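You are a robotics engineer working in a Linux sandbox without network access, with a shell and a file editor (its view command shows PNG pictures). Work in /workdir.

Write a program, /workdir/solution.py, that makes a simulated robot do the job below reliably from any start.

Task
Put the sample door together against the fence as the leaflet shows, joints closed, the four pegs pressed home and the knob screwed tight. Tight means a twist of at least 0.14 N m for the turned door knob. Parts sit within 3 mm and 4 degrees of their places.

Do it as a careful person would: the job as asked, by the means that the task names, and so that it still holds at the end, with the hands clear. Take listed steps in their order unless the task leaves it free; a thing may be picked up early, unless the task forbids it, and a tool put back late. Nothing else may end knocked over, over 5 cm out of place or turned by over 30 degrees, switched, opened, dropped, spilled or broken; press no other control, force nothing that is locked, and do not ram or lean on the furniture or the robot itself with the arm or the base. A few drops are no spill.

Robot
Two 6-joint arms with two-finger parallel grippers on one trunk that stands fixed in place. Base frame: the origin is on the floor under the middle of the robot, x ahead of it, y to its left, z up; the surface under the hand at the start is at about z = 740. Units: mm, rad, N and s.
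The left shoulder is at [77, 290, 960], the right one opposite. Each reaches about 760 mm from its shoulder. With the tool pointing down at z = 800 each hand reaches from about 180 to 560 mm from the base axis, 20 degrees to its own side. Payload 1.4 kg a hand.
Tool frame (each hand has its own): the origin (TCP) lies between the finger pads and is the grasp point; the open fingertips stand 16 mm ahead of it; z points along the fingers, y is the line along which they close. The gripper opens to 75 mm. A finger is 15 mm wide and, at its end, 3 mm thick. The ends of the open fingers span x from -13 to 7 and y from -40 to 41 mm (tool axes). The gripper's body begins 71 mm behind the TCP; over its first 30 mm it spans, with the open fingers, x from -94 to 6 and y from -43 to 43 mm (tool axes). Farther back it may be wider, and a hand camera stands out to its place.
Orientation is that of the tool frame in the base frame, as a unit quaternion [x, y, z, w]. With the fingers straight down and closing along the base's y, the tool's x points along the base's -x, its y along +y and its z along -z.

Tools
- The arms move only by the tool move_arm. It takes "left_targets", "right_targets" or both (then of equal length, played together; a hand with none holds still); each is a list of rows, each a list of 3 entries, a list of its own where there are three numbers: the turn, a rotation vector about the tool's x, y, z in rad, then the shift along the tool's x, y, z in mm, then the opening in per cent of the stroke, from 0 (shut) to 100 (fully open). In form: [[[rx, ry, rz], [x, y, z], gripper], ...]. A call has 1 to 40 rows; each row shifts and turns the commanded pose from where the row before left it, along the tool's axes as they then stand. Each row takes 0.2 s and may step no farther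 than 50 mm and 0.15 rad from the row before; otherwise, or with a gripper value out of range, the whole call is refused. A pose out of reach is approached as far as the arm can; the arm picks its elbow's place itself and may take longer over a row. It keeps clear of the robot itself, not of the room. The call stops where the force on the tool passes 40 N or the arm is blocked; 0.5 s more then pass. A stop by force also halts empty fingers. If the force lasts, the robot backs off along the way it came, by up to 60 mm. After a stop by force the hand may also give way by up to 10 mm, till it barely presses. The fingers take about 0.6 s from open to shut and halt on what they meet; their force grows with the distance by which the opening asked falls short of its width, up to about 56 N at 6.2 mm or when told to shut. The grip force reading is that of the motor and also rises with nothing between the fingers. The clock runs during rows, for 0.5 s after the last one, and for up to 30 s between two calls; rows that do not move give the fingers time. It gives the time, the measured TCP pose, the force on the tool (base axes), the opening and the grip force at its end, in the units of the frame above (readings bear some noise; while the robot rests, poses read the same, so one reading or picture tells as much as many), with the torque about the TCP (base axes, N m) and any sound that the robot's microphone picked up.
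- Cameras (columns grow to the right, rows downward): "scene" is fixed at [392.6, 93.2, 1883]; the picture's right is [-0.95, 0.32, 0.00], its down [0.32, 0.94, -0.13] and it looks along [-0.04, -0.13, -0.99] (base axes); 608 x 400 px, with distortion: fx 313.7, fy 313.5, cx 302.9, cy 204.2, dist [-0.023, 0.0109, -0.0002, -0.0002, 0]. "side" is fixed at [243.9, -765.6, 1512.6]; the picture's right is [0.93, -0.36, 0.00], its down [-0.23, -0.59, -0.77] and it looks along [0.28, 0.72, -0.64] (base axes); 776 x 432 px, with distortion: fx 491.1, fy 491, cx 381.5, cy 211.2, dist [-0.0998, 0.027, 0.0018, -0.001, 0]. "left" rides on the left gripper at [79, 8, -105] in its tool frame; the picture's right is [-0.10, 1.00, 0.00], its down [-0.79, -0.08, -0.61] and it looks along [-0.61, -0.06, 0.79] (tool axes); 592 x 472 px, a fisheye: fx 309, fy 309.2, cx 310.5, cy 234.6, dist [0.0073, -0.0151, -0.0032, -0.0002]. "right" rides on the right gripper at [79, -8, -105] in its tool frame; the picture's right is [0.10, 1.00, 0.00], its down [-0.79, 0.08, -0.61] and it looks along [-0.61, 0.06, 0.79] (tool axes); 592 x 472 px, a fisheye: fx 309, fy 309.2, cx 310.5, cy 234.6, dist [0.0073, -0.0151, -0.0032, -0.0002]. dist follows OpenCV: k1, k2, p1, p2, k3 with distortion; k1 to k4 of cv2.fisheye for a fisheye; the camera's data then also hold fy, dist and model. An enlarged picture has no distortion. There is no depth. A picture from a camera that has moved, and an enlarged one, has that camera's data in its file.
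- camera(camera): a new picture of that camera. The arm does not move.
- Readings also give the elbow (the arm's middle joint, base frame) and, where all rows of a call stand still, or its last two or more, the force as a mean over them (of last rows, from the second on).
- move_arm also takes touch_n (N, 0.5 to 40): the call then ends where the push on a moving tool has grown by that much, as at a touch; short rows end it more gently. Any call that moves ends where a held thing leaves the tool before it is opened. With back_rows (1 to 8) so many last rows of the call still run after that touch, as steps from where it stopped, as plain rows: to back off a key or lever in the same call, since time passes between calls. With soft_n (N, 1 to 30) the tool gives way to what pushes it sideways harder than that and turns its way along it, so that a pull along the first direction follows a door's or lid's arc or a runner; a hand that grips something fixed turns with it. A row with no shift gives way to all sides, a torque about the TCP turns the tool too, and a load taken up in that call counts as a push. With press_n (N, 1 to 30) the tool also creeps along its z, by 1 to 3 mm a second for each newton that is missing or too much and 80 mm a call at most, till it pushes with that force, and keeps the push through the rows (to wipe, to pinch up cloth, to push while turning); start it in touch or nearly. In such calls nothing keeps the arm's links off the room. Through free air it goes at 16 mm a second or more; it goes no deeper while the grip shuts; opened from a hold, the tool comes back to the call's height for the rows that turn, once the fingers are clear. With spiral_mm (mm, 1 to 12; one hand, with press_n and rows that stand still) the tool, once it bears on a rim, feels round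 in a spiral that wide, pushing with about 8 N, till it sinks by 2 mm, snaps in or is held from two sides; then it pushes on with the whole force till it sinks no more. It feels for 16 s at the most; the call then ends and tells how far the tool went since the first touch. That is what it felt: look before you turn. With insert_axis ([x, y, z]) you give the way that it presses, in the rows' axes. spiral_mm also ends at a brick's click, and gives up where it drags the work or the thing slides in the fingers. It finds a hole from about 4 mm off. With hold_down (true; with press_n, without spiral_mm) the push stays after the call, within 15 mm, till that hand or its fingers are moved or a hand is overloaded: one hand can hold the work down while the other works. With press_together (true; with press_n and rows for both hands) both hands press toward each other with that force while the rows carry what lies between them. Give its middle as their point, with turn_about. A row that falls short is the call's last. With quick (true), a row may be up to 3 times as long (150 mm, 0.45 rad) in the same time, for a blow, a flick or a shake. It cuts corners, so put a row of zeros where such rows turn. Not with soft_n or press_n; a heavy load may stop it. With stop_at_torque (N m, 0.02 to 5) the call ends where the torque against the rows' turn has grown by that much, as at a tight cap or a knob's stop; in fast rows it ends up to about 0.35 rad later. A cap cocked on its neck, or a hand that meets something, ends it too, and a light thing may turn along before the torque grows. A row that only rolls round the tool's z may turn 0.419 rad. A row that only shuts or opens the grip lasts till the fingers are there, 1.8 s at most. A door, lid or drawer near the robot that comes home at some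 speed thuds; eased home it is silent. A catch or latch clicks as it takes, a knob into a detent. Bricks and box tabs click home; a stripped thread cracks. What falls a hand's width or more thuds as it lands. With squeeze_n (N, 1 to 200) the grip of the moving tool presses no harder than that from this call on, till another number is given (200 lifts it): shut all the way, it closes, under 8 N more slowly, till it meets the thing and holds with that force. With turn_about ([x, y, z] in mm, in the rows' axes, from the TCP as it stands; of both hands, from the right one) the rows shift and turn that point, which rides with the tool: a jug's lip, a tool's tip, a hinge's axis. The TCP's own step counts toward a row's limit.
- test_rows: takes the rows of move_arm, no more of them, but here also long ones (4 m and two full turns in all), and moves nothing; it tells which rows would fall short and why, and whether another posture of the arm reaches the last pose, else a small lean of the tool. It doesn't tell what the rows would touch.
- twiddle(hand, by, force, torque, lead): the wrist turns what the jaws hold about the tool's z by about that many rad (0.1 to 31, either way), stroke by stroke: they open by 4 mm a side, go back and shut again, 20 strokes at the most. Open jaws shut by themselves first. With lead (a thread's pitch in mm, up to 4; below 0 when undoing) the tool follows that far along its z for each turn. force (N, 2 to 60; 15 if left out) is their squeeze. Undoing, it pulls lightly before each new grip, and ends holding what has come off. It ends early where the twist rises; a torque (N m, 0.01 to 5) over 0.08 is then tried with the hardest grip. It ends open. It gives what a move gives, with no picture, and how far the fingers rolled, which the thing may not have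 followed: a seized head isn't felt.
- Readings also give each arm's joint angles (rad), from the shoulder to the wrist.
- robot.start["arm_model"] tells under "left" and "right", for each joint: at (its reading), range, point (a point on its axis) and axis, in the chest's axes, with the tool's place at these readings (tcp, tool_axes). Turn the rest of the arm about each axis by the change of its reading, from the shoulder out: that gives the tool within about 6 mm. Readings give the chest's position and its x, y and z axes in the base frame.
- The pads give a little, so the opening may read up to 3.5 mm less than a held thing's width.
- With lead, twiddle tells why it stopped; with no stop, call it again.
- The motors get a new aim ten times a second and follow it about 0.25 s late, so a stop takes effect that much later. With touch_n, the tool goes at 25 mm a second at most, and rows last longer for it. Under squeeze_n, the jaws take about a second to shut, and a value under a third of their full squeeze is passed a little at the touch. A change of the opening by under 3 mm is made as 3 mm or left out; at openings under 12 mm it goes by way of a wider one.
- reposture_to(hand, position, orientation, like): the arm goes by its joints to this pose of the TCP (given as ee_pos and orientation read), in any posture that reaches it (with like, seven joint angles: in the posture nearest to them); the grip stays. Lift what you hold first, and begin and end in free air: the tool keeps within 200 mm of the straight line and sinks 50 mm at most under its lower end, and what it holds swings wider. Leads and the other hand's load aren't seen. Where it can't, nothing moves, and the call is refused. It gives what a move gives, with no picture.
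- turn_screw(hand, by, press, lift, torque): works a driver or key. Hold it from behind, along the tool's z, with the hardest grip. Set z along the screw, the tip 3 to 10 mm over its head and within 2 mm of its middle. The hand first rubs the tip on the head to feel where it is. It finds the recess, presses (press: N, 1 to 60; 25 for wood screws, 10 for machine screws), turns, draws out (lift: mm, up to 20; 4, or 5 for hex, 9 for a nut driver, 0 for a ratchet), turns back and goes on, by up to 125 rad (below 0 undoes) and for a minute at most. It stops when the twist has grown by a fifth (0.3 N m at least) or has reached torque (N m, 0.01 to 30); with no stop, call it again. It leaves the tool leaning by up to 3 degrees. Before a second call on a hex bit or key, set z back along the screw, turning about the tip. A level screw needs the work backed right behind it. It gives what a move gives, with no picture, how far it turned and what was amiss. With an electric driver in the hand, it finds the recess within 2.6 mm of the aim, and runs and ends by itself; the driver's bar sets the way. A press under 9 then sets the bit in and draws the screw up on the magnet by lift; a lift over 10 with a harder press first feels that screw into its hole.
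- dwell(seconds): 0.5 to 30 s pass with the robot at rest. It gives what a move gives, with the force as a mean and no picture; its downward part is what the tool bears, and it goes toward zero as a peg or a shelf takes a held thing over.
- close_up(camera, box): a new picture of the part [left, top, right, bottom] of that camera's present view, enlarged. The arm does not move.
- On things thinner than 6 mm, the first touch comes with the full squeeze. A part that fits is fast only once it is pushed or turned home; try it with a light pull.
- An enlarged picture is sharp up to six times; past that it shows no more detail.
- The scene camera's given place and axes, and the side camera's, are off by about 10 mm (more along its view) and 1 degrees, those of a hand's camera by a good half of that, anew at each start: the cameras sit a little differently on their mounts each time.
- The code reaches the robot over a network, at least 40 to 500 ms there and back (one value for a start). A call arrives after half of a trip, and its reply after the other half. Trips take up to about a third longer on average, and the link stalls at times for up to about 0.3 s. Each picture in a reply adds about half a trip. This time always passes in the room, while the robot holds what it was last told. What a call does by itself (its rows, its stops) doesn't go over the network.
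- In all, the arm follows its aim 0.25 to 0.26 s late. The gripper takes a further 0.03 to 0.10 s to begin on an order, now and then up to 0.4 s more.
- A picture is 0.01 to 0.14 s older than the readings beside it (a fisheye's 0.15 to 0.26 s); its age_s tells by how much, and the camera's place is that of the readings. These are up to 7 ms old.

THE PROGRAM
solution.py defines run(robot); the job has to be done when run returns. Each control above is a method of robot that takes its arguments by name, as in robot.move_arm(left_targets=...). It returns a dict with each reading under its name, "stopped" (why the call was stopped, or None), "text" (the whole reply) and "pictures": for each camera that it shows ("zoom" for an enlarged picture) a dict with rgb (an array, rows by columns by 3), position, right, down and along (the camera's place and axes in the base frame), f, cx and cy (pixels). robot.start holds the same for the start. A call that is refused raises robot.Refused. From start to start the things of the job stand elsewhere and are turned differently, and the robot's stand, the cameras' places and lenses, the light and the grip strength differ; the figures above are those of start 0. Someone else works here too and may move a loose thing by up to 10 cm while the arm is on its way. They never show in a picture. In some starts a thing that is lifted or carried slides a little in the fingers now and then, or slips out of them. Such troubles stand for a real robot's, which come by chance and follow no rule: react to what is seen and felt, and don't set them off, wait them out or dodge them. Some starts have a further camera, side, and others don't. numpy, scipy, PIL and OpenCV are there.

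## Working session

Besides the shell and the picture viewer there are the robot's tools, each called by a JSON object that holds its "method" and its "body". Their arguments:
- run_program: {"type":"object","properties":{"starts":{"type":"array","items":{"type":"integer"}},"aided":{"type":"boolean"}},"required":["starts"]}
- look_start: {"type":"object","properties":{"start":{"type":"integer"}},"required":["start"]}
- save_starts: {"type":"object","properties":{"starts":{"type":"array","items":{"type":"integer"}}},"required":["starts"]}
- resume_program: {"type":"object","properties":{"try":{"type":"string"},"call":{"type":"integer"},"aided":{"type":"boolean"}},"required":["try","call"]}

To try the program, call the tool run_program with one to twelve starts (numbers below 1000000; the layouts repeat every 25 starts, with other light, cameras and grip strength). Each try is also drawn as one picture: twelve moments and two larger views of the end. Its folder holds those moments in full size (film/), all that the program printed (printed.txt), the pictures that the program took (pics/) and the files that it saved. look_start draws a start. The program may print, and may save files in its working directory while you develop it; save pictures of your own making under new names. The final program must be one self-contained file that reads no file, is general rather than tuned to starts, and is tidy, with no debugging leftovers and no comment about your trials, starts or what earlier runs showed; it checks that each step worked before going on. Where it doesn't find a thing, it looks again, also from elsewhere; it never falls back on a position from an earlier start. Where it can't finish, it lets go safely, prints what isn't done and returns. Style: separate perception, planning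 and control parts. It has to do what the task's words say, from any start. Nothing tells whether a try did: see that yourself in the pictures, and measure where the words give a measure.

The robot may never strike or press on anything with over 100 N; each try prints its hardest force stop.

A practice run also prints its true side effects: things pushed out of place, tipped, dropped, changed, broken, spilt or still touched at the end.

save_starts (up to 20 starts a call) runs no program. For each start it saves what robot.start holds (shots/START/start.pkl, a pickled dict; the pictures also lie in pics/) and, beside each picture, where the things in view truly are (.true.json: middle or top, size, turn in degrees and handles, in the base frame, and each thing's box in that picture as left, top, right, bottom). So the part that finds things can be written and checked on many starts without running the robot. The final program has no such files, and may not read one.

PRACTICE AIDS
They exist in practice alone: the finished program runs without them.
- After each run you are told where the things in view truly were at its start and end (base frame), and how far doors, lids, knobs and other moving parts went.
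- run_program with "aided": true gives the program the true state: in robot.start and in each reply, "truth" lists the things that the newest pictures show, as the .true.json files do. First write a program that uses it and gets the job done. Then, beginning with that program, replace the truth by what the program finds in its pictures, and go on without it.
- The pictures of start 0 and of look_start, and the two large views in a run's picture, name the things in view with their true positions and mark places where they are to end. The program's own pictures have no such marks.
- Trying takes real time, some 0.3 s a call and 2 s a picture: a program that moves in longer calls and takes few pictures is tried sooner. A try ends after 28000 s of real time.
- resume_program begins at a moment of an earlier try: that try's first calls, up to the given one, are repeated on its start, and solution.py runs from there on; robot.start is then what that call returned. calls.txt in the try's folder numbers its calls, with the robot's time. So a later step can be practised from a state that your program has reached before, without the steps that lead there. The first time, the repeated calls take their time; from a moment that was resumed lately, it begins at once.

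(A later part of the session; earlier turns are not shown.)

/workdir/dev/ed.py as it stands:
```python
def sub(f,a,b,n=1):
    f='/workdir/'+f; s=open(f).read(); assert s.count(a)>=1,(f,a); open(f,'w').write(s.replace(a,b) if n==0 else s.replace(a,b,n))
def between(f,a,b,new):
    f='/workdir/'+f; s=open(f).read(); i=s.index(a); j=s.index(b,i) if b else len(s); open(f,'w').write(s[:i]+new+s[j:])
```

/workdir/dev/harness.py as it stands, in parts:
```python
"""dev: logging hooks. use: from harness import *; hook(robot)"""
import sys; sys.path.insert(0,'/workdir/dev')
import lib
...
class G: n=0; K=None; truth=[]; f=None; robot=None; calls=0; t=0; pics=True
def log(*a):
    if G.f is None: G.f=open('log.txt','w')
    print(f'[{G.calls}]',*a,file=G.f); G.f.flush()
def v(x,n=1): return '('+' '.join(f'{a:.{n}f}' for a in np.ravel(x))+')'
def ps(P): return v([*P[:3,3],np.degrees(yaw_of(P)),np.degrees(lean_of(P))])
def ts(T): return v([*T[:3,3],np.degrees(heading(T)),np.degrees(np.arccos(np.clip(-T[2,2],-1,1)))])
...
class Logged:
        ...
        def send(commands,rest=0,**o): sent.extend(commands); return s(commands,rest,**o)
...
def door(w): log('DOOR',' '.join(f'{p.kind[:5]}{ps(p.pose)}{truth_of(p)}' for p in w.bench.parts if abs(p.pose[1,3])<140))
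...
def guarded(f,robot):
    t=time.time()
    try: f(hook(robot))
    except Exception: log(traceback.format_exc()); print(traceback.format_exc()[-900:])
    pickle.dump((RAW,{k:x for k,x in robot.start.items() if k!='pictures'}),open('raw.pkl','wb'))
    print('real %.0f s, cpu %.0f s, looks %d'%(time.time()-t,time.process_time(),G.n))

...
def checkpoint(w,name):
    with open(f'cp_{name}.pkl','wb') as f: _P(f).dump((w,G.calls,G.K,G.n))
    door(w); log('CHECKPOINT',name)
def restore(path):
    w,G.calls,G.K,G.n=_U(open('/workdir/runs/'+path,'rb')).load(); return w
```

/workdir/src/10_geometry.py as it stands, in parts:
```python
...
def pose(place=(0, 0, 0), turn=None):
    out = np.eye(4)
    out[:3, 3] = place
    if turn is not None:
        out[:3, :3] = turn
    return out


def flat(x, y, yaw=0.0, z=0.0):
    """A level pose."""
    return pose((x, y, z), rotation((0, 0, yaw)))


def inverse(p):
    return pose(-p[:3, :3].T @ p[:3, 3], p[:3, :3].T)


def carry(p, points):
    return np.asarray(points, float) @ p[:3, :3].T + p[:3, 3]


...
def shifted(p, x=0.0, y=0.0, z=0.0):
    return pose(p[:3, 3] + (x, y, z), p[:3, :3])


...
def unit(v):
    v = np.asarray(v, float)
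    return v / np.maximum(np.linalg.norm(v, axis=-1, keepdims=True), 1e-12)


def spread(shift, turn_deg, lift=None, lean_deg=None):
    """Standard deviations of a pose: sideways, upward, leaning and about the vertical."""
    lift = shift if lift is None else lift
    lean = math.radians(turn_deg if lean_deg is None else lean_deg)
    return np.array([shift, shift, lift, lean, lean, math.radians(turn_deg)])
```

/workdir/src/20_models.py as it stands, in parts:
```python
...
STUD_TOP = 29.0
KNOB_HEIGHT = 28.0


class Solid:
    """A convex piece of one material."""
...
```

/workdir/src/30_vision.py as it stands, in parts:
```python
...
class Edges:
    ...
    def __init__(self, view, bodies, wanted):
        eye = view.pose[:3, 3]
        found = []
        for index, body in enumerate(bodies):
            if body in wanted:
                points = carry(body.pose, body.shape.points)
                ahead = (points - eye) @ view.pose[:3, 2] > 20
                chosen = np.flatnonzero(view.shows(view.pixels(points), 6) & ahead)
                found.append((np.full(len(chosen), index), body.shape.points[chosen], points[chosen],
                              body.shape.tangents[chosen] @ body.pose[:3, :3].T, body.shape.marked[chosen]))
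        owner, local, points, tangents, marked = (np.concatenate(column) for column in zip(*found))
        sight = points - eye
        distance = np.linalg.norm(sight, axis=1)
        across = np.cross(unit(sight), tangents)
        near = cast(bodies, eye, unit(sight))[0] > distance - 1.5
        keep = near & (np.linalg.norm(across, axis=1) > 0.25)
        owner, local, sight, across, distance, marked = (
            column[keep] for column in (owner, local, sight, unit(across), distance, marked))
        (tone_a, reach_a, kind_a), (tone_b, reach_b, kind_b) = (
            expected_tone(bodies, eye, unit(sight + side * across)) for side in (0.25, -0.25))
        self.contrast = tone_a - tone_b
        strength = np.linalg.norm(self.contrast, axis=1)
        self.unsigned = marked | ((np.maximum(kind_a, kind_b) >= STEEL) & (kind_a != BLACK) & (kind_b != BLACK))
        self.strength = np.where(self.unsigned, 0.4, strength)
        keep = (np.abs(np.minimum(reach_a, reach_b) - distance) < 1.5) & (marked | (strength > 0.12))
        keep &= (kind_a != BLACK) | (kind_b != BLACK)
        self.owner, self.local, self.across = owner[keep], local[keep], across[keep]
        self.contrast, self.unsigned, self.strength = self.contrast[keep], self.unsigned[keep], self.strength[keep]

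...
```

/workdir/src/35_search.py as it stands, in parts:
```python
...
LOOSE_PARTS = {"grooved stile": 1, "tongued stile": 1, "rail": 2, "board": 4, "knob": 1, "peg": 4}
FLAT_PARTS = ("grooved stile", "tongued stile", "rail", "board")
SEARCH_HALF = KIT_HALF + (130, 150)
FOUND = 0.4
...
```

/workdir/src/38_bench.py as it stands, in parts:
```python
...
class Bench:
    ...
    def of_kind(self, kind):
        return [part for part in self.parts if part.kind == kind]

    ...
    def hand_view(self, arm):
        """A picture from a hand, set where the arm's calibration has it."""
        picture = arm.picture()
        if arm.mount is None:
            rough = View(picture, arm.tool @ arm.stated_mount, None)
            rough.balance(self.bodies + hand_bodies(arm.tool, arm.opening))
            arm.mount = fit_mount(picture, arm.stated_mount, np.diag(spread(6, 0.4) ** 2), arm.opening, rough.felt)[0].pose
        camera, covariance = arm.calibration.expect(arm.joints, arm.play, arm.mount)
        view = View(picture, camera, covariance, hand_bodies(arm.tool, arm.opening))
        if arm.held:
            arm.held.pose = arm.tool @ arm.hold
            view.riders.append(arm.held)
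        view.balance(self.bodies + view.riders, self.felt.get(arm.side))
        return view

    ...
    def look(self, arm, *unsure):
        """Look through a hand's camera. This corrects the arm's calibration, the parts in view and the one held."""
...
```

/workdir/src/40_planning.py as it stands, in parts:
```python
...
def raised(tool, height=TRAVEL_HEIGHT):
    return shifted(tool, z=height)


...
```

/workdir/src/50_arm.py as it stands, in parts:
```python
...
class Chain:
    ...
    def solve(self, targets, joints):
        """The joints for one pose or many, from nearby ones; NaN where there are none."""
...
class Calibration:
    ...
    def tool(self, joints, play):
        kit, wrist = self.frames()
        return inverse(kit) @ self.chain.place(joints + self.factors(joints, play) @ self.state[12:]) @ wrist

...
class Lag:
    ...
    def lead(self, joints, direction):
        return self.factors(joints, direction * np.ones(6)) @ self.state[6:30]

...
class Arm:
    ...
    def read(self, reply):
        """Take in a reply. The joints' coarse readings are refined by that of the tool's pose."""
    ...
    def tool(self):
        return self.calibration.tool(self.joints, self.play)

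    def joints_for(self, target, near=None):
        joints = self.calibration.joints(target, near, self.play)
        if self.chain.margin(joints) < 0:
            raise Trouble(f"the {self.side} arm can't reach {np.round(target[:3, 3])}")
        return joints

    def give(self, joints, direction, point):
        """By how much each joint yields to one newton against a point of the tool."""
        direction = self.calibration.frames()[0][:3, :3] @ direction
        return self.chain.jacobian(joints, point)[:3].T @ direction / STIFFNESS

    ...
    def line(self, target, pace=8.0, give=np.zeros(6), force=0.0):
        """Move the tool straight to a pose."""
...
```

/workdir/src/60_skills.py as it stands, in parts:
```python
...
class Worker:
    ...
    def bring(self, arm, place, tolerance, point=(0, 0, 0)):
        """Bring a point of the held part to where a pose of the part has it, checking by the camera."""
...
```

```bash
cd /workdir; sed -n '22,200p' runs/022_start9/log.txt | grep -v "settle\|swing\| line " | cut -c1-190
```

```text
[27] look #8 r (-11.3 -110.9 20.3 0.1 10.0) sh 0.71/465 d(0.2 -0.1 0.3 -0.0 -0.1 -0.0) n1 | rail (-12.0 -110.7 0.3 -0.0 0.6) 0.85/145 T(1.0 -0.4 -0.3 0.0 0.0)
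[30] look #9 r (-1.8 -109.6 20.4 0.3 9.8) sh 0.72/501 d(-0.5 -0.1 -0.4 -0.0 0.1 0.1) n1 | rail (-2.5 -109.1 0.4 0.2 0.1) 0.85/142 T(1.5 -0.9 -0.4 0.0 0.0)
[32] look #10 r (-1.7 -109.7 20.3 0.3 9.9) sh 0.71/500 d(-0.2 0.4 -0.3 0.2 0.1 -0.1) n1 | rail (-2.4 -109.3 0.3 0.2 0.1) 0.86/140 T(1.4 -0.7 -0.3 0.0 0.0)
[35] look #11 r (-1.4 -110.5 20.5 0.3 9.9) sh 0.71/503 d(0.1 -0.6 0.0 -0.1 -0.0 -0.0) n1 | rail (-2.1 -110.1 0.4 0.1 0.1) 0.85/144 T(1.2 0.0 -0.4 0.0 0.0)
[35] DOOR groov(111.8 0.4 0.0 0.1 0.0)T(0.2 -0.4 -0.0 0.0 0.0)
[36] force 0 tip (99.9 -109.1 8.8) (1.7 -109.7 20.4 0.3 9.5) held (0.8 -109.3 0.4 0.1 0.4) F (-5.9 -1.6 -0.5) M (0.01 -0.06 -0.04) w 37.6 t 66.6
[37] force 3 tip (108.2 -110.0 13.8) (9.7 -110.2 22.6 -0.0 11.2) held (9.5 -109.6 2.6 -0.2 1.3) F (-3.4 0.3 -3.8) M (-0.08 0.16 -0.07) w 37.6 t 67.8
[39] look #12 r (7.6 -110.2 21.0 0.1 10.8) sh 0.63/544 d(-0.2 0.0 -0.2 -0.1 0.0 0.1) n1 | rail (7.2 -109.8 1.0 -0.0 1.0) 0.87/134 T(2.0 -0.2 0.0 0.0 1.0)
[39] DOOR groov(111.9 0.4 0.0 0.1 0.0)T(0.1 0.6 1.0 0.0 1.0)
[41] look #13 r (-10.4 -110.5 20.2 0.0 10.0) sh 0.66/480 d(0.2 -0.2 -0.1 0.1 -0.0 -0.1) n1 | rail (-11.0 -109.9 0.2 -0.1 0.4) 0.85/144 T(1.1 0.0 -0.2 0.0 1.0)
[46] look #14 r (-10.4 -110.3 20.2 -0.1 10.1) sh 0.66/462 d(0.4 -0.2 0.3 0.0 -0.1 -0.1) n1 | rail (-11.0 -109.9 0.2 -0.2 0.3) 0.88/142 T(1.1 -0.1 -0.2 0.0 0.0)
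[55] look #15 r (-10.3 -110.3 20.3 -0.1 10.1) sh 0.65/461 d(0.0 0.1 0.0 -0.1 -0.0 0.0) n1 | rail (-11.0 -109.9 0.3 -0.3 0.2) 0.88/147 T(1.0 -0.1 -0.3 0.0 0.0)
[64] look #16 r (-5.0 -109.6 20.8 0.1 9.3) sh 0.65/505 d(-0.2 0.1 -0.2 -0.0 0.0 0.0) n1 | rail (-5.9 -109.3 0.8 -0.1 0.6) 0.86/144 T(0.8 0.2 0.2 0.0 1.0)
[71] look #17 r (-2.2 -109.9 20.9 0.3 10.0) sh 0.63/508 d(-0.2 -0.3 -0.3 -0.0 0.1 0.0) n1 | rail (-2.9 -109.5 0.8 0.1 0.2) 0.86/145 T(0.9 -0.5 0.2 0.0 0.0)
[76] look #18 r (-1.9 -109.9 20.8 0.3 10.1) sh 0.63/508 d(-0.0 -0.3 -0.2 -0.0 0.0 -0.0) n1 | rail (-2.6 -109.5 0.8 0.1 0.2) 0.86/147 T(0.6 -0.5 0.2 0.0 0.0)
[76] DOOR groov(112.0 0.4 0.0 0.0 0.0)T(-11.0 0.6 -0.0 -2.0 0.0)
[77] force 0 tip (101.0 -109.7 8.7) (2.8 -110.2 19.8 0.2 9.8) held (2.0 -109.8 -0.2 0.0 0.3) F (-5.3 -3.1 -0.1) M (-0.02 -0.06 -0.11) w 37.6 t 102.4
[79] look #19 r (2.8 -109.8 20.2 0.2 9.9) sh 0.64/492 d(0.1 -0.1 -0.0 0.0 -0.0 -0.0) n1 | rail (2.1 -109.5 0.2 -0.0 0.3) 0.87/140 T(0.9 -0.6 -0.2 0.0 0.0)
[79] DOOR groov(112.0 0.4 0.0 0.0 0.0)T(-10.0 0.6 -0.0 -1.0 0.0)
[81] look #20 r (-9.6 -110.2 20.3 0.1 9.8) sh 0.66/454 d(-0.2 0.3 -0.3 0.0 0.0 0.0) n1 | rail (-10.4 -109.7 0.3 -0.1 0.2) 0.86/145 T(1.4 -0.3 -0.3 0.0 0.0)
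[85] look #21 r (-11.6 -110.3 20.9 0.2 9.5) sh 0.67/464 d(-0.3 -0.2 -0.4 -0.0 0.1 -0.0) n1 | rail (-12.5 -109.9 0.9 0.0 0.4) 0.86/145 T(1.4 -0.1 1.1 0.0 0.0)
[87] look #22 r (-4.2 -109.5 20.7 0.3 9.5) sh 0.61/502 d(0.4 0.0 0.6 -0.1 -0.1 0.1) n1 | rail (-5.1 -109.1 0.7 0.1 0.4) 0.88/136 T(1.0 0.1 0.3 0.0 0.0)
[94] look #23 r (-3.0 -109.3 20.7 0.2 9.8) sh 0.59/504 d(-0.2 0.3 -0.3 0.0 0.0 0.0) n1 | rail (-3.7 -109.0 0.6 -0.1 0.4) 0.87/138 T(0.7 -0.0 0.4 0.0 0.0)
[97] look #24 r (-2.8 -109.3 20.7 0.2 9.9) sh 0.57/504 d(-0.1 -0.3 -0.1 -0.0 0.0 -0.0) n1 | rail (-3.5 -109.0 0.7 -0.1 0.4) 0.86/137 T(0.5 -0.0 0.3 0.0 0.0)
[100] look #25 r (3.0 -107.4 71.0 0.3 11.5) sh 0.67/1432 d(0.5 0.2 0.4 0.0 -0.1 -0.0) n1 | rail (-3.3 -109.1 0.0 -0.0 0.0) 0.92/154 T(0.3 0.1 -0.0 0.0 0.0) LOW groov(112 0)0.33/356
[100] DOOR groov(112.0 0.5 0.0 0.0 0.0)T(-5.0 0.5 -0.0 1.0 0.0) rail(-3.3 -109.1 0.0 -0.0 0.0)T(0.3 0.1 -0.0 0.0 0.0)
[103] look #26 r (-127.3 -110.3 70.7 0.2 34.1) sh 0.65/2696 d(-1.4 -0.4 0.2 -0.1 0.3 0.2) n1 LOW groov(112 0)0.33/359
[107] look #27 r (-119.6 -106.0 23.6 0.3 35.0) sh 0.72/1642 d(-0.6 0.6 0.1 0.1 -0.1 0.0) n1 | rail (-3.8 -108.5 -0.0 0.1 0.0) 0.70/57 T(0.8 -0.5 0.0 0.0 0.0) LOW board(51 308)0.37/197
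[107] DOOR groov(112.0 0.5 0.0 0.1 0.0)T(-5.0 0.5 -0.0 1.0 0.0) rail(-3.8 -108.5 -0.0 0.1 0.0)T(0.8 -0.5 0.0 0.0 0.0)
[109] look #28 r (-114.1 -106.6 24.0 0.3 34.9) sh 0.72/1621 d(0.0 -0.2 0.0 0.0 0.0 -0.0) n1 | rail (-1.2 -109.2 -0.0 0.1 0.0) 0.77/60 T(1.2 -0.8 0.0 0.0 0.0)
[109] DOOR groov(111.9 0.5 0.0 0.1 0.0)T(-4.9 0.5 -0.0 1.0 0.0) rail(-1.2 -109.2 -0.0 0.1 0.0)T(1.2 -0.8 0.0 0.0 0.0)
[111] look #29 r (-110.1 -107.0 24.0 0.4 35.0) sh 0.70/1590 d(-0.2 0.4 0.0 0.0 0.0 0.1) n1 | rail (2.4 -109.3 -0.0 0.3 0.0) 0.77/60 T(1.6 -0.7 0.0 0.0 0.0)
[111] DOOR groov(111.9 0.5 -0.0 0.1 0.0)T(-4.9 0.5 0.0 1.0 0.0) rail(2.4 -109.3 -0.0 0.3 0.0)T(1.6 -0.7 0.0 0.0 0.0)
[113] look #30 r (-103.2 -106.9 24.1 -0.0 34.9) sh 0.71/1556 d(0.3 -0.4 0.1 0.0 -0.0 -0.1) n1 | rail (9.1 -109.3 -0.0 0.3 0.0) 0.75/60 T(0.9 -0.7 0.0 0.0 0.0)
[113] DOOR groov(111.9 0.5 -0.0 0.1 0.0)T(-4.9 0.5 0.0 1.0 0.0) rail(9.1 -109.3 -0.0 0.3 0.0)T(0.9 -0.7 0.0 0.0 0.0)
[115] look #31 r (-96.0 -107.3 24.3 0.1 34.7) sh 0.69/1532 d(0.1 0.0 0.0 0.0 -0.0 0.0) n1 | rail (16.0 -109.6 0.0 0.4 0.0) 0.77/60 T(1.0 -0.4 -0.0 0.0 0.0)
[115] DOOR groov(111.8 0.5 -0.0 0.1 0.0)T(-4.8 0.5 0.0 1.0 0.0) rail(16.0 -109.6 0.0 0.4 0.0)T(1.0 -0.4 -0.0 0.0 0.0)
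[118] look #32 r (-100.7 -110.3 66.7 -0.1 34.5) sh 0.63/2399 d(0.5 0.2 -0.0 0.0 -0.0 0.0) n1 | rail (16.5 -110.0 0.0 0.0 0.0) 0.80/187 T(1.5 -0.0 -0.0 0.0 0.0) LOW groov(112 0)0.30/376
[118] DOOR groov(111.8 0.5 -0.0 0.1 0.0)T(-4.8 0.5 0.0 1.0 0.0) rail(16.5 -110.0 0.0 0.0 0.0)T(1.5 -0.0 -0.0 0.0 0.0)
```

```bash
cd /workdir; sed -n '10,200p' runs/022_start3/log.txt | grep -v "swing\| line \|File\|~~" | cut -c1-330 | head -32; echo;  sed -n '10,200p' runs/022_start14/log.txt | grep -v "swing\| line \|File\|~~" | cut -c1-400
```

```text
[14] look #4 r (-7.3 -376.3 82.5 -0.5 33.6) sh 0.81/1193 d(-2.4 -0.6 -6.7 0.2 0.4 -0.4) n1 | peg (5.1 -375.3 2.0 0.0 0.0) 0.52/44 T(-0.1 0.3 -0.5 90.0 0.0)
[17] look #5 r (-4.8 -376.3 60.5 -0.3 34.4) sh 0.79/1120 d(0.9 -0.6 0.0 0.0 -0.1 -0.0) n1 | peg (5.1 -375.3 2.0 0.0 0.0) 0.39/28 T(-0.1 0.3 -0.5 90.0 0.0)
[19] settle 1x left (-0.2 0.7 -0.7 -0.2 0.3 0.1)
[20] look #6 r (-5.7 -375.7 39.3 -0.1 34.6) sh 0.78/1019 d(0.1 0.1 -1.3 0.0 0.1 -0.1) n1 | peg (5.1 -375.3 2.0 0.0 0.0) 0.50/36 T(-0.1 0.3 -0.5 90.0 0.0)
[22] gripped (-5.8 -375.0 39.3 -0.0 34.6) held  F (-0.7 -0.7 3.2) M (-0.02 0.04 0.03) w 6.7 t 52.1
[24] look #7 r (-6.2 -374.8 55.1 0.1 34.7) sh 0.82/1071 d(-1.7 -0.1 -2.1 0.0 0.3 -0.1) n1 | peg (4.6 -374.4 17.7 0.0 0.4) 0.21/34 T(-0.6 0.3 -0.2 90.0 1.0)
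[24] DOOR groov(111.5 0.5 -0.0 0.0 0.0)T(0.5 -0.5 0.0 0.0 0.0)
[24] CHECKPOINT peg_up
[27] look #8 r (94.3 -115.0 105.1 -0.4 34.1) sh 0.72/907 d(-3.9 -1.8 -2.1 -0.3 0.6 -0.1) n1 | peg (105.0 -114.6 68.0 -0.4 0.5) 0.57/37 T(-2.2 -1.4 0.5 90.0 1.0)
[29] look #9 r (97.7 -111.4 60.2 -0.6 34.4) sh 0.67/832 d(-0.4 -0.4 -0.5 -0.0 0.1 -0.0) n1 | peg (108.7 -110.8 23.2 -0.6 0.2) 0.61/31 T(-0.7 -1.2 0.3 90.0 1.0)
[32] settle 3x left (-0.7 0.5 1.2 0.0 -0.2 -0.3)
[33] look #10 r (96.6 -109.8 60.5 0.4 34.3) sh 0.68/838 d(-0.6 0.6 -1.2 0.1 0.1 0.0) n1 | peg (107.6 -108.9 23.5 0.3 0.3) 0.65/37 T(-0.7 -1.1 -0.0 91.0 1.0)
[35] settle 2x left (-0.1 -1.2 0.5 -0.3 -0.3 -0.5)
[38] look #11 r (97.3 -108.9 65.0 0.5 34.5) sh 0.70/841 d(0.4 0.0 0.6 0.0 -0.1 0.0) n3 | peg (108.5 -107.8 28.0 0.5 0.4) 0.55/31 T(-1.5 -1.0 0.5 91.0 1.0)
[40] settle 2x left (1.2 0.7 -0.4 -0.1 -0.5 -0.2)
[42] look #12 r (98.4 -110.5 59.7 -0.0 35.0) sh 0.68/819 d(0.3 -0.3 0.8 -0.0 -0.1 -0.0) n1 | peg (109.9 -109.8 22.9 -0.1 0.6) 0.55/31 T(-1.8 -1.2 0.6 90.0 1.0)
[45] settle 3x left (-0.5 -0.3 -0.6 -0.5 0.1 -0.2)
[46] look #13 r (96.8 -109.7 57.7 0.2 34.6) sh 0.69/828 d(-0.0 -0.1 0.1 -0.0 0.0 -0.0) n1 | peg (108.2 -108.6 20.9 0.2 0.3) 0.42/31 T(-1.1 -1.3 -0.3 90.0 1.0)
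[46] DOOR groov(111.9 0.8 -0.0 0.0 0.0)T(0.1 -0.8 0.0 0.0 0.0)
[46] CHECKPOINT peg_over
[47] move_arm {'press_n': 15, 'spiral_mm': 4, 'insert_axis': [0.5672486121589995, -0.02166422007988294, 0.8232616070071654]} STOP: None [('t', 101.6), ('the right tool went since the first touch', [-0.1, 0.1, -1.8])]
[47] move_arm (101.8 -109.7 47.6 0.3 46.8) held (120.6 -106.1 14.1 -0.4 12.9) F (-1.5 0.3 9.6) M (-0.01 -0.02 -0.05) w 6.7 t 101.6
[48] look #14 r (103.1 -108.2 51.9 0.5 47.3) sh 0.72/667 d(1.3 1.5 4.3 0.0 -0.6 0.2) n1 | peg (122.2 -104.6 18.3 -0.2 13.8) 0.30/27 T(-3.3 0.0 0.7 90.0 11.0)
[48] DOOR groov(112.1 0.8 -0.0 0.0 0.0)T(0.9 0.2 0.0 0.0 0.0)
[49] move_arm (102.9 -107.8 51.9 0.9 47.3) held (122.0 -104.1 18.3 0.1 13.7) F (-0.7 -0.4 8.3) M (-0.03 -0.07 -0.07) w 6.7 t 104.2
[49] DOOR groov(112.1 0.8 -0.0 0.0 0.0)T(0.9 0.2 0.0 0.0 0.0)
[49] CHECKPOINT peg_in
[50] move_arm {'press_n': 30, 'insert_axis': [0.5672486121589995, -0.02166422007988294, 0.8232616070071654]} STOP: None [('t', 106.6)]
[50] move_arm (121.7 -103.3 44.6 0.3 51.3) held (143.0 -99.3 12.4 -0.8 17.7) F (-2.5 -2.9 14.6) M (-0.09 0.19 0.04) w 7.0 t 106.6
[52] move_arm {} STOP: stopped in row 1 (right hand): the arm was blocked; the commanded pose is now the measured one [('t', 108.5), ('stops so far', 1)]
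[52] look TROUBLE the right arm stopped short: stopped in row 1 (right hand): the arm was blocked; the commanded pose is now the measured one
[52] Traceback (most recent call last):

[14] look #4 r (-47.8 -376.2 78.4 0.2 0.4) sh 0.73/1584 d(3.1 0.9 0.4 0.2 -0.5 -0.0) n1 | knob (-49.7 -375.3 -0.0 -0.0 0.0) 0.77/53 T(-0.3 0.3 0.0 90.0 0.0)
[17] look #5 r (-49.9 -375.7 48.8 -0.4 0.2) sh 0.76/1271 d(1.2 -0.6 -0.3 -0.1 -0.2 0.0) n1 | knob (-49.7 -375.3 -0.0 -0.0 0.0) 0.72/54 T(-0.3 0.3 0.0 90.0 0.0)
[19] settle 1x left (0.2 -0.5 -0.2 -0.1 -0.4 0.0)
[20] look #6 r (-49.8 -375.8 27.8 -0.2 0.3) sh 0.72/1075 d(0.1 -1.1 -0.4 0.1 -0.1 -0.2) n1 | knob (-49.8 -375.3 -0.0 -0.0 0.0) 0.79/52 T(-0.2 0.3 0.0 90.0 0.0)
[22] gripped (-51.3 -375.7 28.3 -0.2 0.7) held  F (0.5 -0.4 0.5) M (0.02 -0.03 0.03) w 30.0 t 54.4
[25] look #7 r (-119.5 -294.8 76.1 -0.4 0.8) sh 0.78/1363 d(0.6 1.2 -1.8 0.0 0.1 0.0) n1 | tongued (-118.9 -294.3 0.0 -0.0 0.0) 0.88/433 T(-0.6 -0.7 -0.5 0.0 0.0) | knob (-118.5 -294.5 47.5 -0.2 1.1) 0.41/46 T(-2.2 -0.5 1.5 90.0 0.0)
[27] look #8 r (-118.2 -294.7 65.6 -0.1 1.5) sh 0.74/1239 d(0.7 0.3 0.2 0.1 -0.1 -0.1) n1 | knob (-117.7 -294.5 37.0 0.2 0.4) 0.43/46 T(-2.2 -0.5 1.0 90.0 1.0)
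[29] look #9 r (-121.7 -294.0 57.0 -0.5 2.4) sh 0.74/1167 d(0.3 -0.1 -0.3 -0.1 -0.0 0.0) n1 | knob (-121.7 -293.7 28.4 -0.2 0.5) 0.46/46 T(-1.4 -0.3 1.6 90.0 2.0)
[30] settle 1x left (-0.4 -0.0 0.6 0.2 0.3 0.1)
[31] look #10 r (-118.3 -294.1 60.1 -0.3 1.4) sh 0.74/1213 d(0.6 0.4 1.1 0.1 -0.2 0.0) n1 | knob (-117.9 -293.9 31.6 -0.0 0.4) 0.46/46 T(-2.0 -0.1 1.4 90.0 1.0)
[33] settle 2x left (0.2 -0.6 -0.2 0.2 0.1 -0.1)
[34] look #11 r (-119.2 -294.3 59.3 -0.2 1.6) sh 0.76/1204 d(0.2 -0.4 -0.4 -0.0 -0.0 -0.0) n1 | knob (-119.0 -294.1 30.8 0.0 0.2) 0.54/46 T(-2.0 0.1 1.2 90.0 1.0)
[34] DOOR groov(112.0 0.4 -0.0 -0.0 0.0)T(-0.0 -0.4 0.0 0.0 0.0)
[34] CHECKPOINT knob_over
[35] move_arm {'press_n': 5, 'spiral_mm': 3} STOP: None [('t', 89.9), ('the right tool went since the first touch', [-0.1, -0.1, 0.0])]
[35] move_arm (-118.7 -294.8 56.2 -0.2 2.3) held (-118.8 -294.6 27.7 -0.0 0.7) F (-3.2 0.5 5.3) M (0.00 -0.07 0.07) w 30.0 t 89.9
[36] look #12 r (-119.2 -294.3 56.2 -0.1 2.4) sh 0.74/1172 d(-0.6 0.5 -0.1 0.0 0.1 0.1) n1 | knob (-119.6 -294.1 27.7 0.0 1.1) 0.57/46 T(-1.7 0.1 1.4 90.0 2.0)
[36] DOOR groov(112.0 0.4 -0.0 -0.0 0.0)T(-0.0 -0.4 0.0 0.0 0.0)
[36] CHECKPOINT knob_on
[37] twiddle {'hand': 'right', 'by': 12, 'force': 15, 'torque': 0.2, 'lead': 1.0} STOP: the grip shut on nothing [('t', 115.1), ('heard', 'thud'), ('fingers rolled', 1.745), ('strokes', 2)]
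[37] twiddle (-115.7 -297.6 53.1 83.1 4.6) held (-117.9 -296.6 24.6 83.3 4.2) F (-0.3 0.2 0.2) M (-0.06 0.04 0.00) w 0.0 t 115.1
[38] look #13 r (-114.7 -294.5 53.2 83.5 4.2) sh 0.68/1034 d(1.0 3.1 0.2 0.1 -0.4 0.3) n1 | knob (-117.9 -296.7 24.6 83.3 4.2) 0.00/40 T(-473.1 -86.0 -781.6 -87.0 72.0) | tongued (-119.1 -294.5 0.0 -0.0 0.0) 0.34/181 T(-0.4 -0.5 -0.5 0.0 0.0) LOW tongu(-119 -295)0.34/181
[39] twiddle {'hand': 'right', 'by': 12, 'force': 15, 'torque': 0.2, 'lead': 1.0} STOP: the jaws are shut, and hold nothing [('t', 118.8), ('fingers rolled', 0.0), ('strokes', 0)]
[39] twiddle (-114.8 -294.5 53.2 83.5 4.2) held  F (0.6 1.0 0.6) M (0.00 -0.01 -0.02) w 0.0 t 118.8
[40] look #14 r (-114.9 -294.4 53.1 83.5 4.2) sh 0.72/1030 d(-0.1 0.1 -0.1 -0.0 -0.0 0.0) n1 | knob (-116.8 -293.0 25.0 83.6 3.9) 0.05/39 T(-474.1 -89.7 -782.0 -87.0 72.0) | tongued (-119.3 -294.5 0.1 -0.0 0.0) 0.47/177 T(-0.2 -0.5 -0.6 0.0 0.0)
[41] twiddle {'hand': 'right', 'by': 12, 'force': 15, 'torque': 0.2, 'lead': 1.0} STOP: the jaws are shut, and hold nothing [('t', 122.3), ('fingers rolled', 0.0), ('strokes', 0)]
[41] twiddle (-114.9 -294.4 53.0 83.5 4.2) held  F (0.0 -0.2 0.6) M (-0.02 0.05 0.01) w 0.0 t 122.3
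[42] look #15 r (-115.0 -294.4 53.0 83.5 4.2) sh 0.73/1030 d(-0.1 0.0 -0.1 -0.0 0.0 0.0) n1 | knob (-117.0 -293.0 24.8 83.6 3.8) 0.05/39 T(-473.9 -89.6 -781.8 -87.0 72.0) | tongued (-119.5 -294.5 0.1 -0.0 0.0) 0.55/177 T(-0.0 -0.5 -0.6 0.0 0.0)
```

```bash
cd /workdir; python3 - <<'EOF'
import cv2,numpy as np
o=[]
for f in ['022_start3/v013','022_start3/v006','022_start14/v006','022_start14/v011']:
    im=cv2.imread(f'runs/{f}.jpg'); o.append(cv2.resize(im[170:450,300:600],None,fx=1.5,fy=1.5,interpolation=cv2.INTER_CUBIC))
cv2.imwrite('/tmp/m.png',np.hstack(o))
EOF
sed -n 33,38p runs/022_start14/calls.txt; sed -n 45,52p runs/022_start3/calls.txt
```

```text
33 70.8 s move_arm
34 71.2 s camera
35 89.9 s move_arm
36 90.3 s camera
37 115.1 s twiddle
38 115.4 s camera
45 82.1 s move_arm
46 82.4 s camera
47 101.6 s move_arm
48 101.9 s camera
49 104.2 s move_arm
50 106.6 s move_arm
51 106.8 s camera
52 108.5 s move_arm
```

View /tmp/m.png

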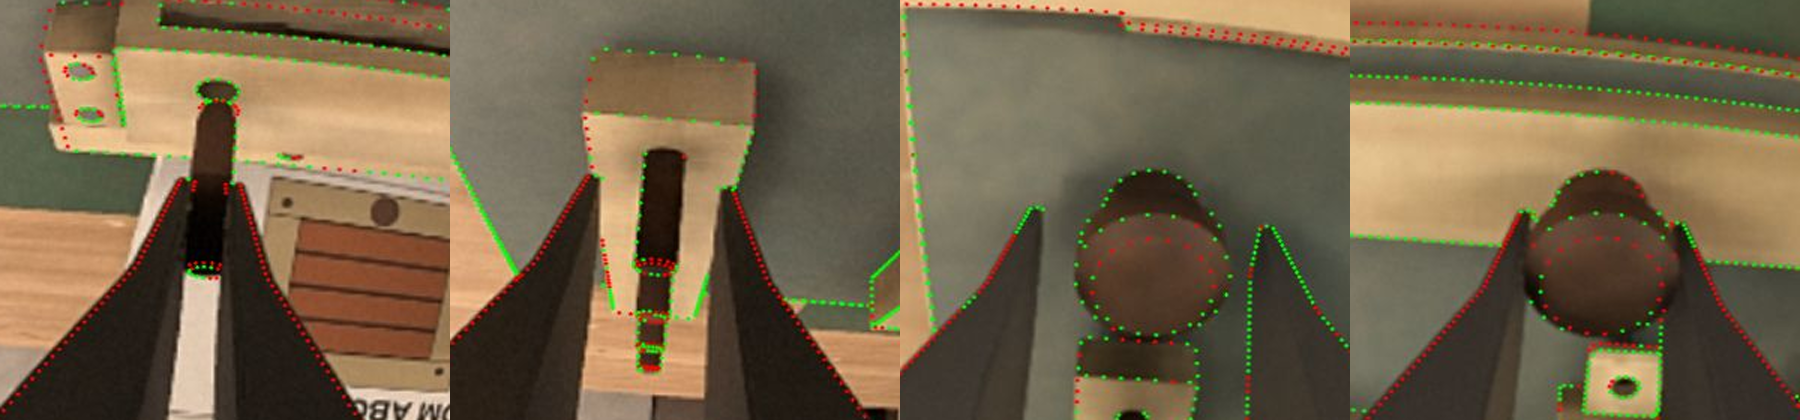

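```bash
cd /workdir; cat > /tmp/e.py <<'EOF'
import sys; sys.path.insert(0,'/workdir/dev')
from ed import *
sub('src/30_vision.py','''        keep = (np.abs(np.minimum(reach_a, reach_b) - distance) < 1.5) & (marked | (strength > 0.12))
''','''        slack = np.array([4.0 if body.kind in ROUND_PARTS else 1.5 for body in bodies])[owner]
        keep = (np.abs(np.minimum(reach_a, reach_b) - distance) < slack) & (marked | (strength > 0.12))
''')
sub('src/20_models.py','''KNOB_HEIGHT = 28.0
''','''KNOB_HEIGHT = 28.0
FLAT_PARTS = ("grooved stile", "tongued stile", "rail", "board")
ROUND_PARTS = ("peg", "knob")
''')
sub('src/35_search.py','''FLAT_PARTS = ("grooved stile", "tongued stile", "rail", "board")
''','')
sub('src/38_bench.py','''        if arm.held:
            arm.hold = inverse(view.pose''','''        if arm.held:
            if arm.held.kind in ROUND_PARTS:
                eye, distance = view.pose[:3, 3], np.linalg.norm((arm.hold - arm.mount)[:3, 3])
                arm.held.pose = pose(eye + distance * unit(arm.held.pose[:3, 3] - eye), arm.held.pose[:3, :3])
            arm.hold = inverse(view.pose''')
EOF
python3 /tmp/e.py
cat > solution.py <<'EOF'
import sys; sys.path.insert(0,'/workdir/dev')
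from harness import *
X=np.array([1.0,0,0]); Z=np.array([0,0,1.0])
def show(arm,tag): log(tag,ts(arm.tool),'held',ps(arm.tool@arm.hold) if arm.held else '','F',v(arm.reply[arm.side+'_wrist_force']),'M',v(arm.reply[arm.side+'_torque'],2),'w',arm.opening,'t',G.t)
def special(arm,name,**k):
    arm.read(getattr(arm.robot,name)(**k)); show(arm,name)
def push(arm,place,f,direction=-Z):
    T=place@inverse(arm.hold); q=arm.joints_for(T,arm.joints); g=arm.give(q,direction,arm.hold[:3,3])
    d=np.sign(g)*(np.abs(g)>.15*np.abs(g).max())
    goal=q+arm.lag.lead(q,0)+g*f
    arm.send([arm.command+(goal-arm.command)*s for s in (.33,.66,1)],2); show(arm,f'push {f} cmd off {v(gap(arm.reading,arm.commanded)[:3],0)} {v(np.degrees(arm.command-arm.joints))}')
def pegs(w):
    b=w.bench; arm=w.arms[1]; arm.hold=arm.hold@pose((-1.0,0,0.5)); st=b.of_kind('grooved stile')[0]
    for k in range(8):
        hole=carry(st.pose,(-6,-110,18)); place=flat(*hole[:2],0,18)
        w.bring(arm,raised(place,1.5),spread(.4,2,.7,.8))
        arm.line(raised(place,-4.5)@inverse(arm.hold),1.5); show(arm,'peck'); view,fit=b.look(arm); door(w)
        tip=arm.held.pose[:3,3]
        if tip[2]<16: break
        eye=view.pose[:3,3]; true=eye+(tip-eye)*(eye[2]-18)/(eye[2]-tip[2]); log('touched at',v(true-hole),v(true-tip))
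        arm.hold=inverse(arm.tool)@shifted(arm.tool@arm.hold,*(true-tip))
    checkpoint(w,'peg_in')
    arm.line(raised(place,-10)@inverse(arm.hold),1.5); show(arm,'deeper'); b.look(arm)
    for f in (4,8,12,16,20,24,28,32,36):
        z=(arm.tool@arm.hold)[2,3]; push(arm,raised(place,z-18-1),f)
        if f%8==0: b.look(arm); door(w)
def knobs(w):
    b=w.bench; arm=w.arms[1]; arm.hold=arm.hold@pose((-1.8,0,1.3)); st=b.of_kind('tongued stile')[0]
    place=flat(*st.pose[:2,3],0,STUD_TOP)
    w.bring(arm,raised(place,1.5),spread(.4,2,.7,.6))
    arm.line(raised(place,-4.5)@inverse(arm.hold),1.5); show(arm,'peck'); b.look(arm)
    push(arm,arm.tool@arm.hold,8); b.look(arm); checkpoint(w,'knob_on')
    for k in range(4):
        special(arm,'move_arm',right_targets=[[[0,0,.14],[0,0,0],0]]*3); arm.commanded=arm.commanded@flat(0,0,.42); arm.command=arm.chain.solve(arm.commanded,arm.command)
    b.look(arm,st); checkpoint(w,'knob_turned')
    here=arm.tool@arm.hold
    for f in (0,-4,-7): push(arm,here,f); b.look(arm,st)
def main(robot):
    if robot.start['right_gripper_width']<15: pegs(restore('022_start3/cp_peg_over.pkl'))
    else: knobs(restore('022_start14/cp_knob_over.pkl'))
def run(robot): guarded(main,robot)
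EOF
```

```text
(no output)
```

{"method": "resume_program", "body": {"try": "022_start3", "call": 46, "aided": true}}

```text
start 3: the program ran to its end; ended at 133 s after 41 calls; force stops 0; side effects: door peg0 is still touched; picture: runs/023_start3/film.png
truly, at the start (base frame, mm): tongued stile middle [375.0, -282.0, 771.0], turned 88.0 degrees; tenoned rail middle [550.0, -185.0, 766.0], turned -90.0 degrees; tenoned rail middle [550.0, -260.0, 766.0], turned -90.0 degrees; tongued board middle [381.0, 306.0, 766.0], turned 117.0 degrees; tongued board middle [479.0, 373.0, 766.0], turned -90.0 degrees; tongued board middle [548.0, 325.0, 766.0], turned -90.0 degrees; tongued board middle [622.0, 325.0, 766.0], turned -90.0 degrees; walnut peg middle [515.0, -355.0, 776.0], turned 0.0 degrees; walnut peg middle [553.0, -355.0, 776.0], turned 0.0 degrees; walnut peg middle [591.0, -355.0, 776.0], turned 0.0 degrees; walnut peg middle [629.0, -355.0, 776.0], turned 0.0 degrees; turned door knob middle [446.0, -312.0, 771.0], turned -101.0 degrees; sample door kit board middle [510.0, 20.0, 755.0], turned -90.0 degrees; grooved stile middle [622.0, 20.0, 766.0], turned -90.0 degrees
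truly, at the end (base frame, mm): tongued stile middle [375.0, -282.0, 771.0], turned 87.0 degrees; tenoned rail middle [550.0, -185.0, 766.0], turned -90.0 degrees; tenoned rail middle [550.0, -260.0, 766.0], turned -90.0 degrees; tongued board middle [381.0, 306.0, 766.0], turned 117.0 degrees; tongued board middle [479.0, 373.0, 766.0], turned -90.0 degrees; tongued board middle [548.0, 325.0, 766.0], turned -90.0 degrees; tongued board middle [622.0, 325.0, 766.0], turned -90.0 degrees; walnut peg middle [604.0, -91.0, 777.0], turned 1.0 degrees; walnut peg middle [553.0, -355.0, 776.0], turned 0.0 degrees; walnut peg middle [591.0, -355.0, 776.0], turned 0.0 degrees; walnut peg middle [629.0, -355.0, 776.0], turned 0.0 degrees; turned door knob middle [446.0, -312.0, 771.0], turned -101.0 degrees; grooved stile middle [609.0, 19.0, 766.0], turned -90.0 degrees; sample door kit board middle [510.0, 20.0, 755.0], turned -90.0 degrees; sample door leaflet middle [814.0, 88.0, 873.0], turned -99.0 degrees
r_width']<15: pegs(restore('022_start3/cp_peg_over.pkl'))
                                              ~~~~^^^^^^^^^^^^^^^^^^^^^^^^^^^^^^^^^^^^^^^
  File "solution.py", line 25, in pegs
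    z=(arm.tool@arm.hold)[2,3]; push(arm,raised(place,z-18-1),f)
                                ~~~~^^^^^^^^^^^^^^^^^^^^^^^^^^^^
  File "solution.py", line 11, in push
    arm.send([arm.command+(goal-arm.command)*s for s in (.33,.66,1)],2); show(arm,f'push {f} cmd off {v(gap(arm.reading,arm.commanded)[:3],0)} {v(np.degrees(arm.command-arm.joints))}')
    ~~~~~~~~^^^^^^^^^^^^^^^^^^^^^^^^^^^^^^^^^^^^^^^^^^^^^^^^^^^^^^^^^^^
  File "/workdir/src/50_arm.py", line 285, in send
    raise Trouble(f"the {self.side} arm stopped short: {self.reply['stopped'] or 'out of reach'}")
lib.Trouble: the right arm stopped short: stopped in row 5 (right hand): the arm was blocked; the commanded pose is now the measured one

real 121 s, cpu 7 s, looks 24
```

{"method": "resume_program", "body": {"try": "022_start14", "call": 34, "aided": true}}

```text
start 14: the program ran to its end; ended at 100 s after 22 calls; force stops 0; side effects: door knob is still touched; picture: runs/024_start14/film.png
truly, at the start (base frame, mm): tongued stile middle [394.0, -325.0, 771.0], turned 90.0 degrees; tenoned rail middle [550.0, -235.0, 766.0], turned -90.0 degrees; tenoned rail middle [550.0, -310.0, 766.0], turned -90.0 degrees; tongued board middle [377.0, 203.0, 766.0], turned -111.0 degrees; tongued board middle [474.0, 275.0, 766.0], turned -90.0 degrees; tongued board middle [548.0, 275.0, 766.0], turned -90.0 degrees; tongued board middle [622.0, 275.0, 766.0], turned -90.0 degrees; walnut peg middle [515.0, -405.0, 776.0], turned 0.0 degrees; walnut peg middle [553.0, -405.0, 776.0], turned 0.0 degrees; walnut peg middle [591.0, -405.0, 776.0], turned 0.0 degrees; walnut peg middle [629.0, -405.0, 776.0], turned 0.0 degrees; turned door knob middle [460.0, -405.0, 771.0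], turned 0.0 degrees; sample door kit board middle [510.0, -30.0, 755.0], turned -90.0 degrees; grooved stile middle [622.0, -30.0, 766.0], turned -90.0 degrees
truly, at the end (base frame, mm): tongued stile middle [396.0, -321.0, 774.0], turned 90.0 degrees; tenoned rail middle [550.0, -235.0, 766.0], turned -90.0 degrees; tenoned rail middle [550.0, -310.0, 766.0], turned -90.0 degrees; tongued board middle [377.0, 203.0, 766.0], turned -111.0 degrees; tongued board middle [474.0, 275.0, 766.0], turned -90.0 degrees; tongued board middle [548.0, 275.0, 766.0], turned -90.0 degrees; tongued board middle [622.0, 275.0, 766.0], turned -90.0 degrees; walnut peg middle [515.0, -405.0, 776.0], turned 0.0 degrees; walnut peg middle [553.0, -405.0, 776.0], turned 0.0 degrees; walnut peg middle [591.0, -405.0, 776.0], turned 0.0 degrees; walnut peg middle [629.0, -405.0, 776.0], turned 0.0 degrees; turned door knob middle [394.0, -321.0, 796.0], turned -95.0 degrees; sample door kit board middle [510.0, -30.0, 755.0], turned -90.0 degrees; grooved stile middle [622.0, -30.0, 766.0], turned -90.0 degrees
real 57 s, cpu 5 s, looks 19
```

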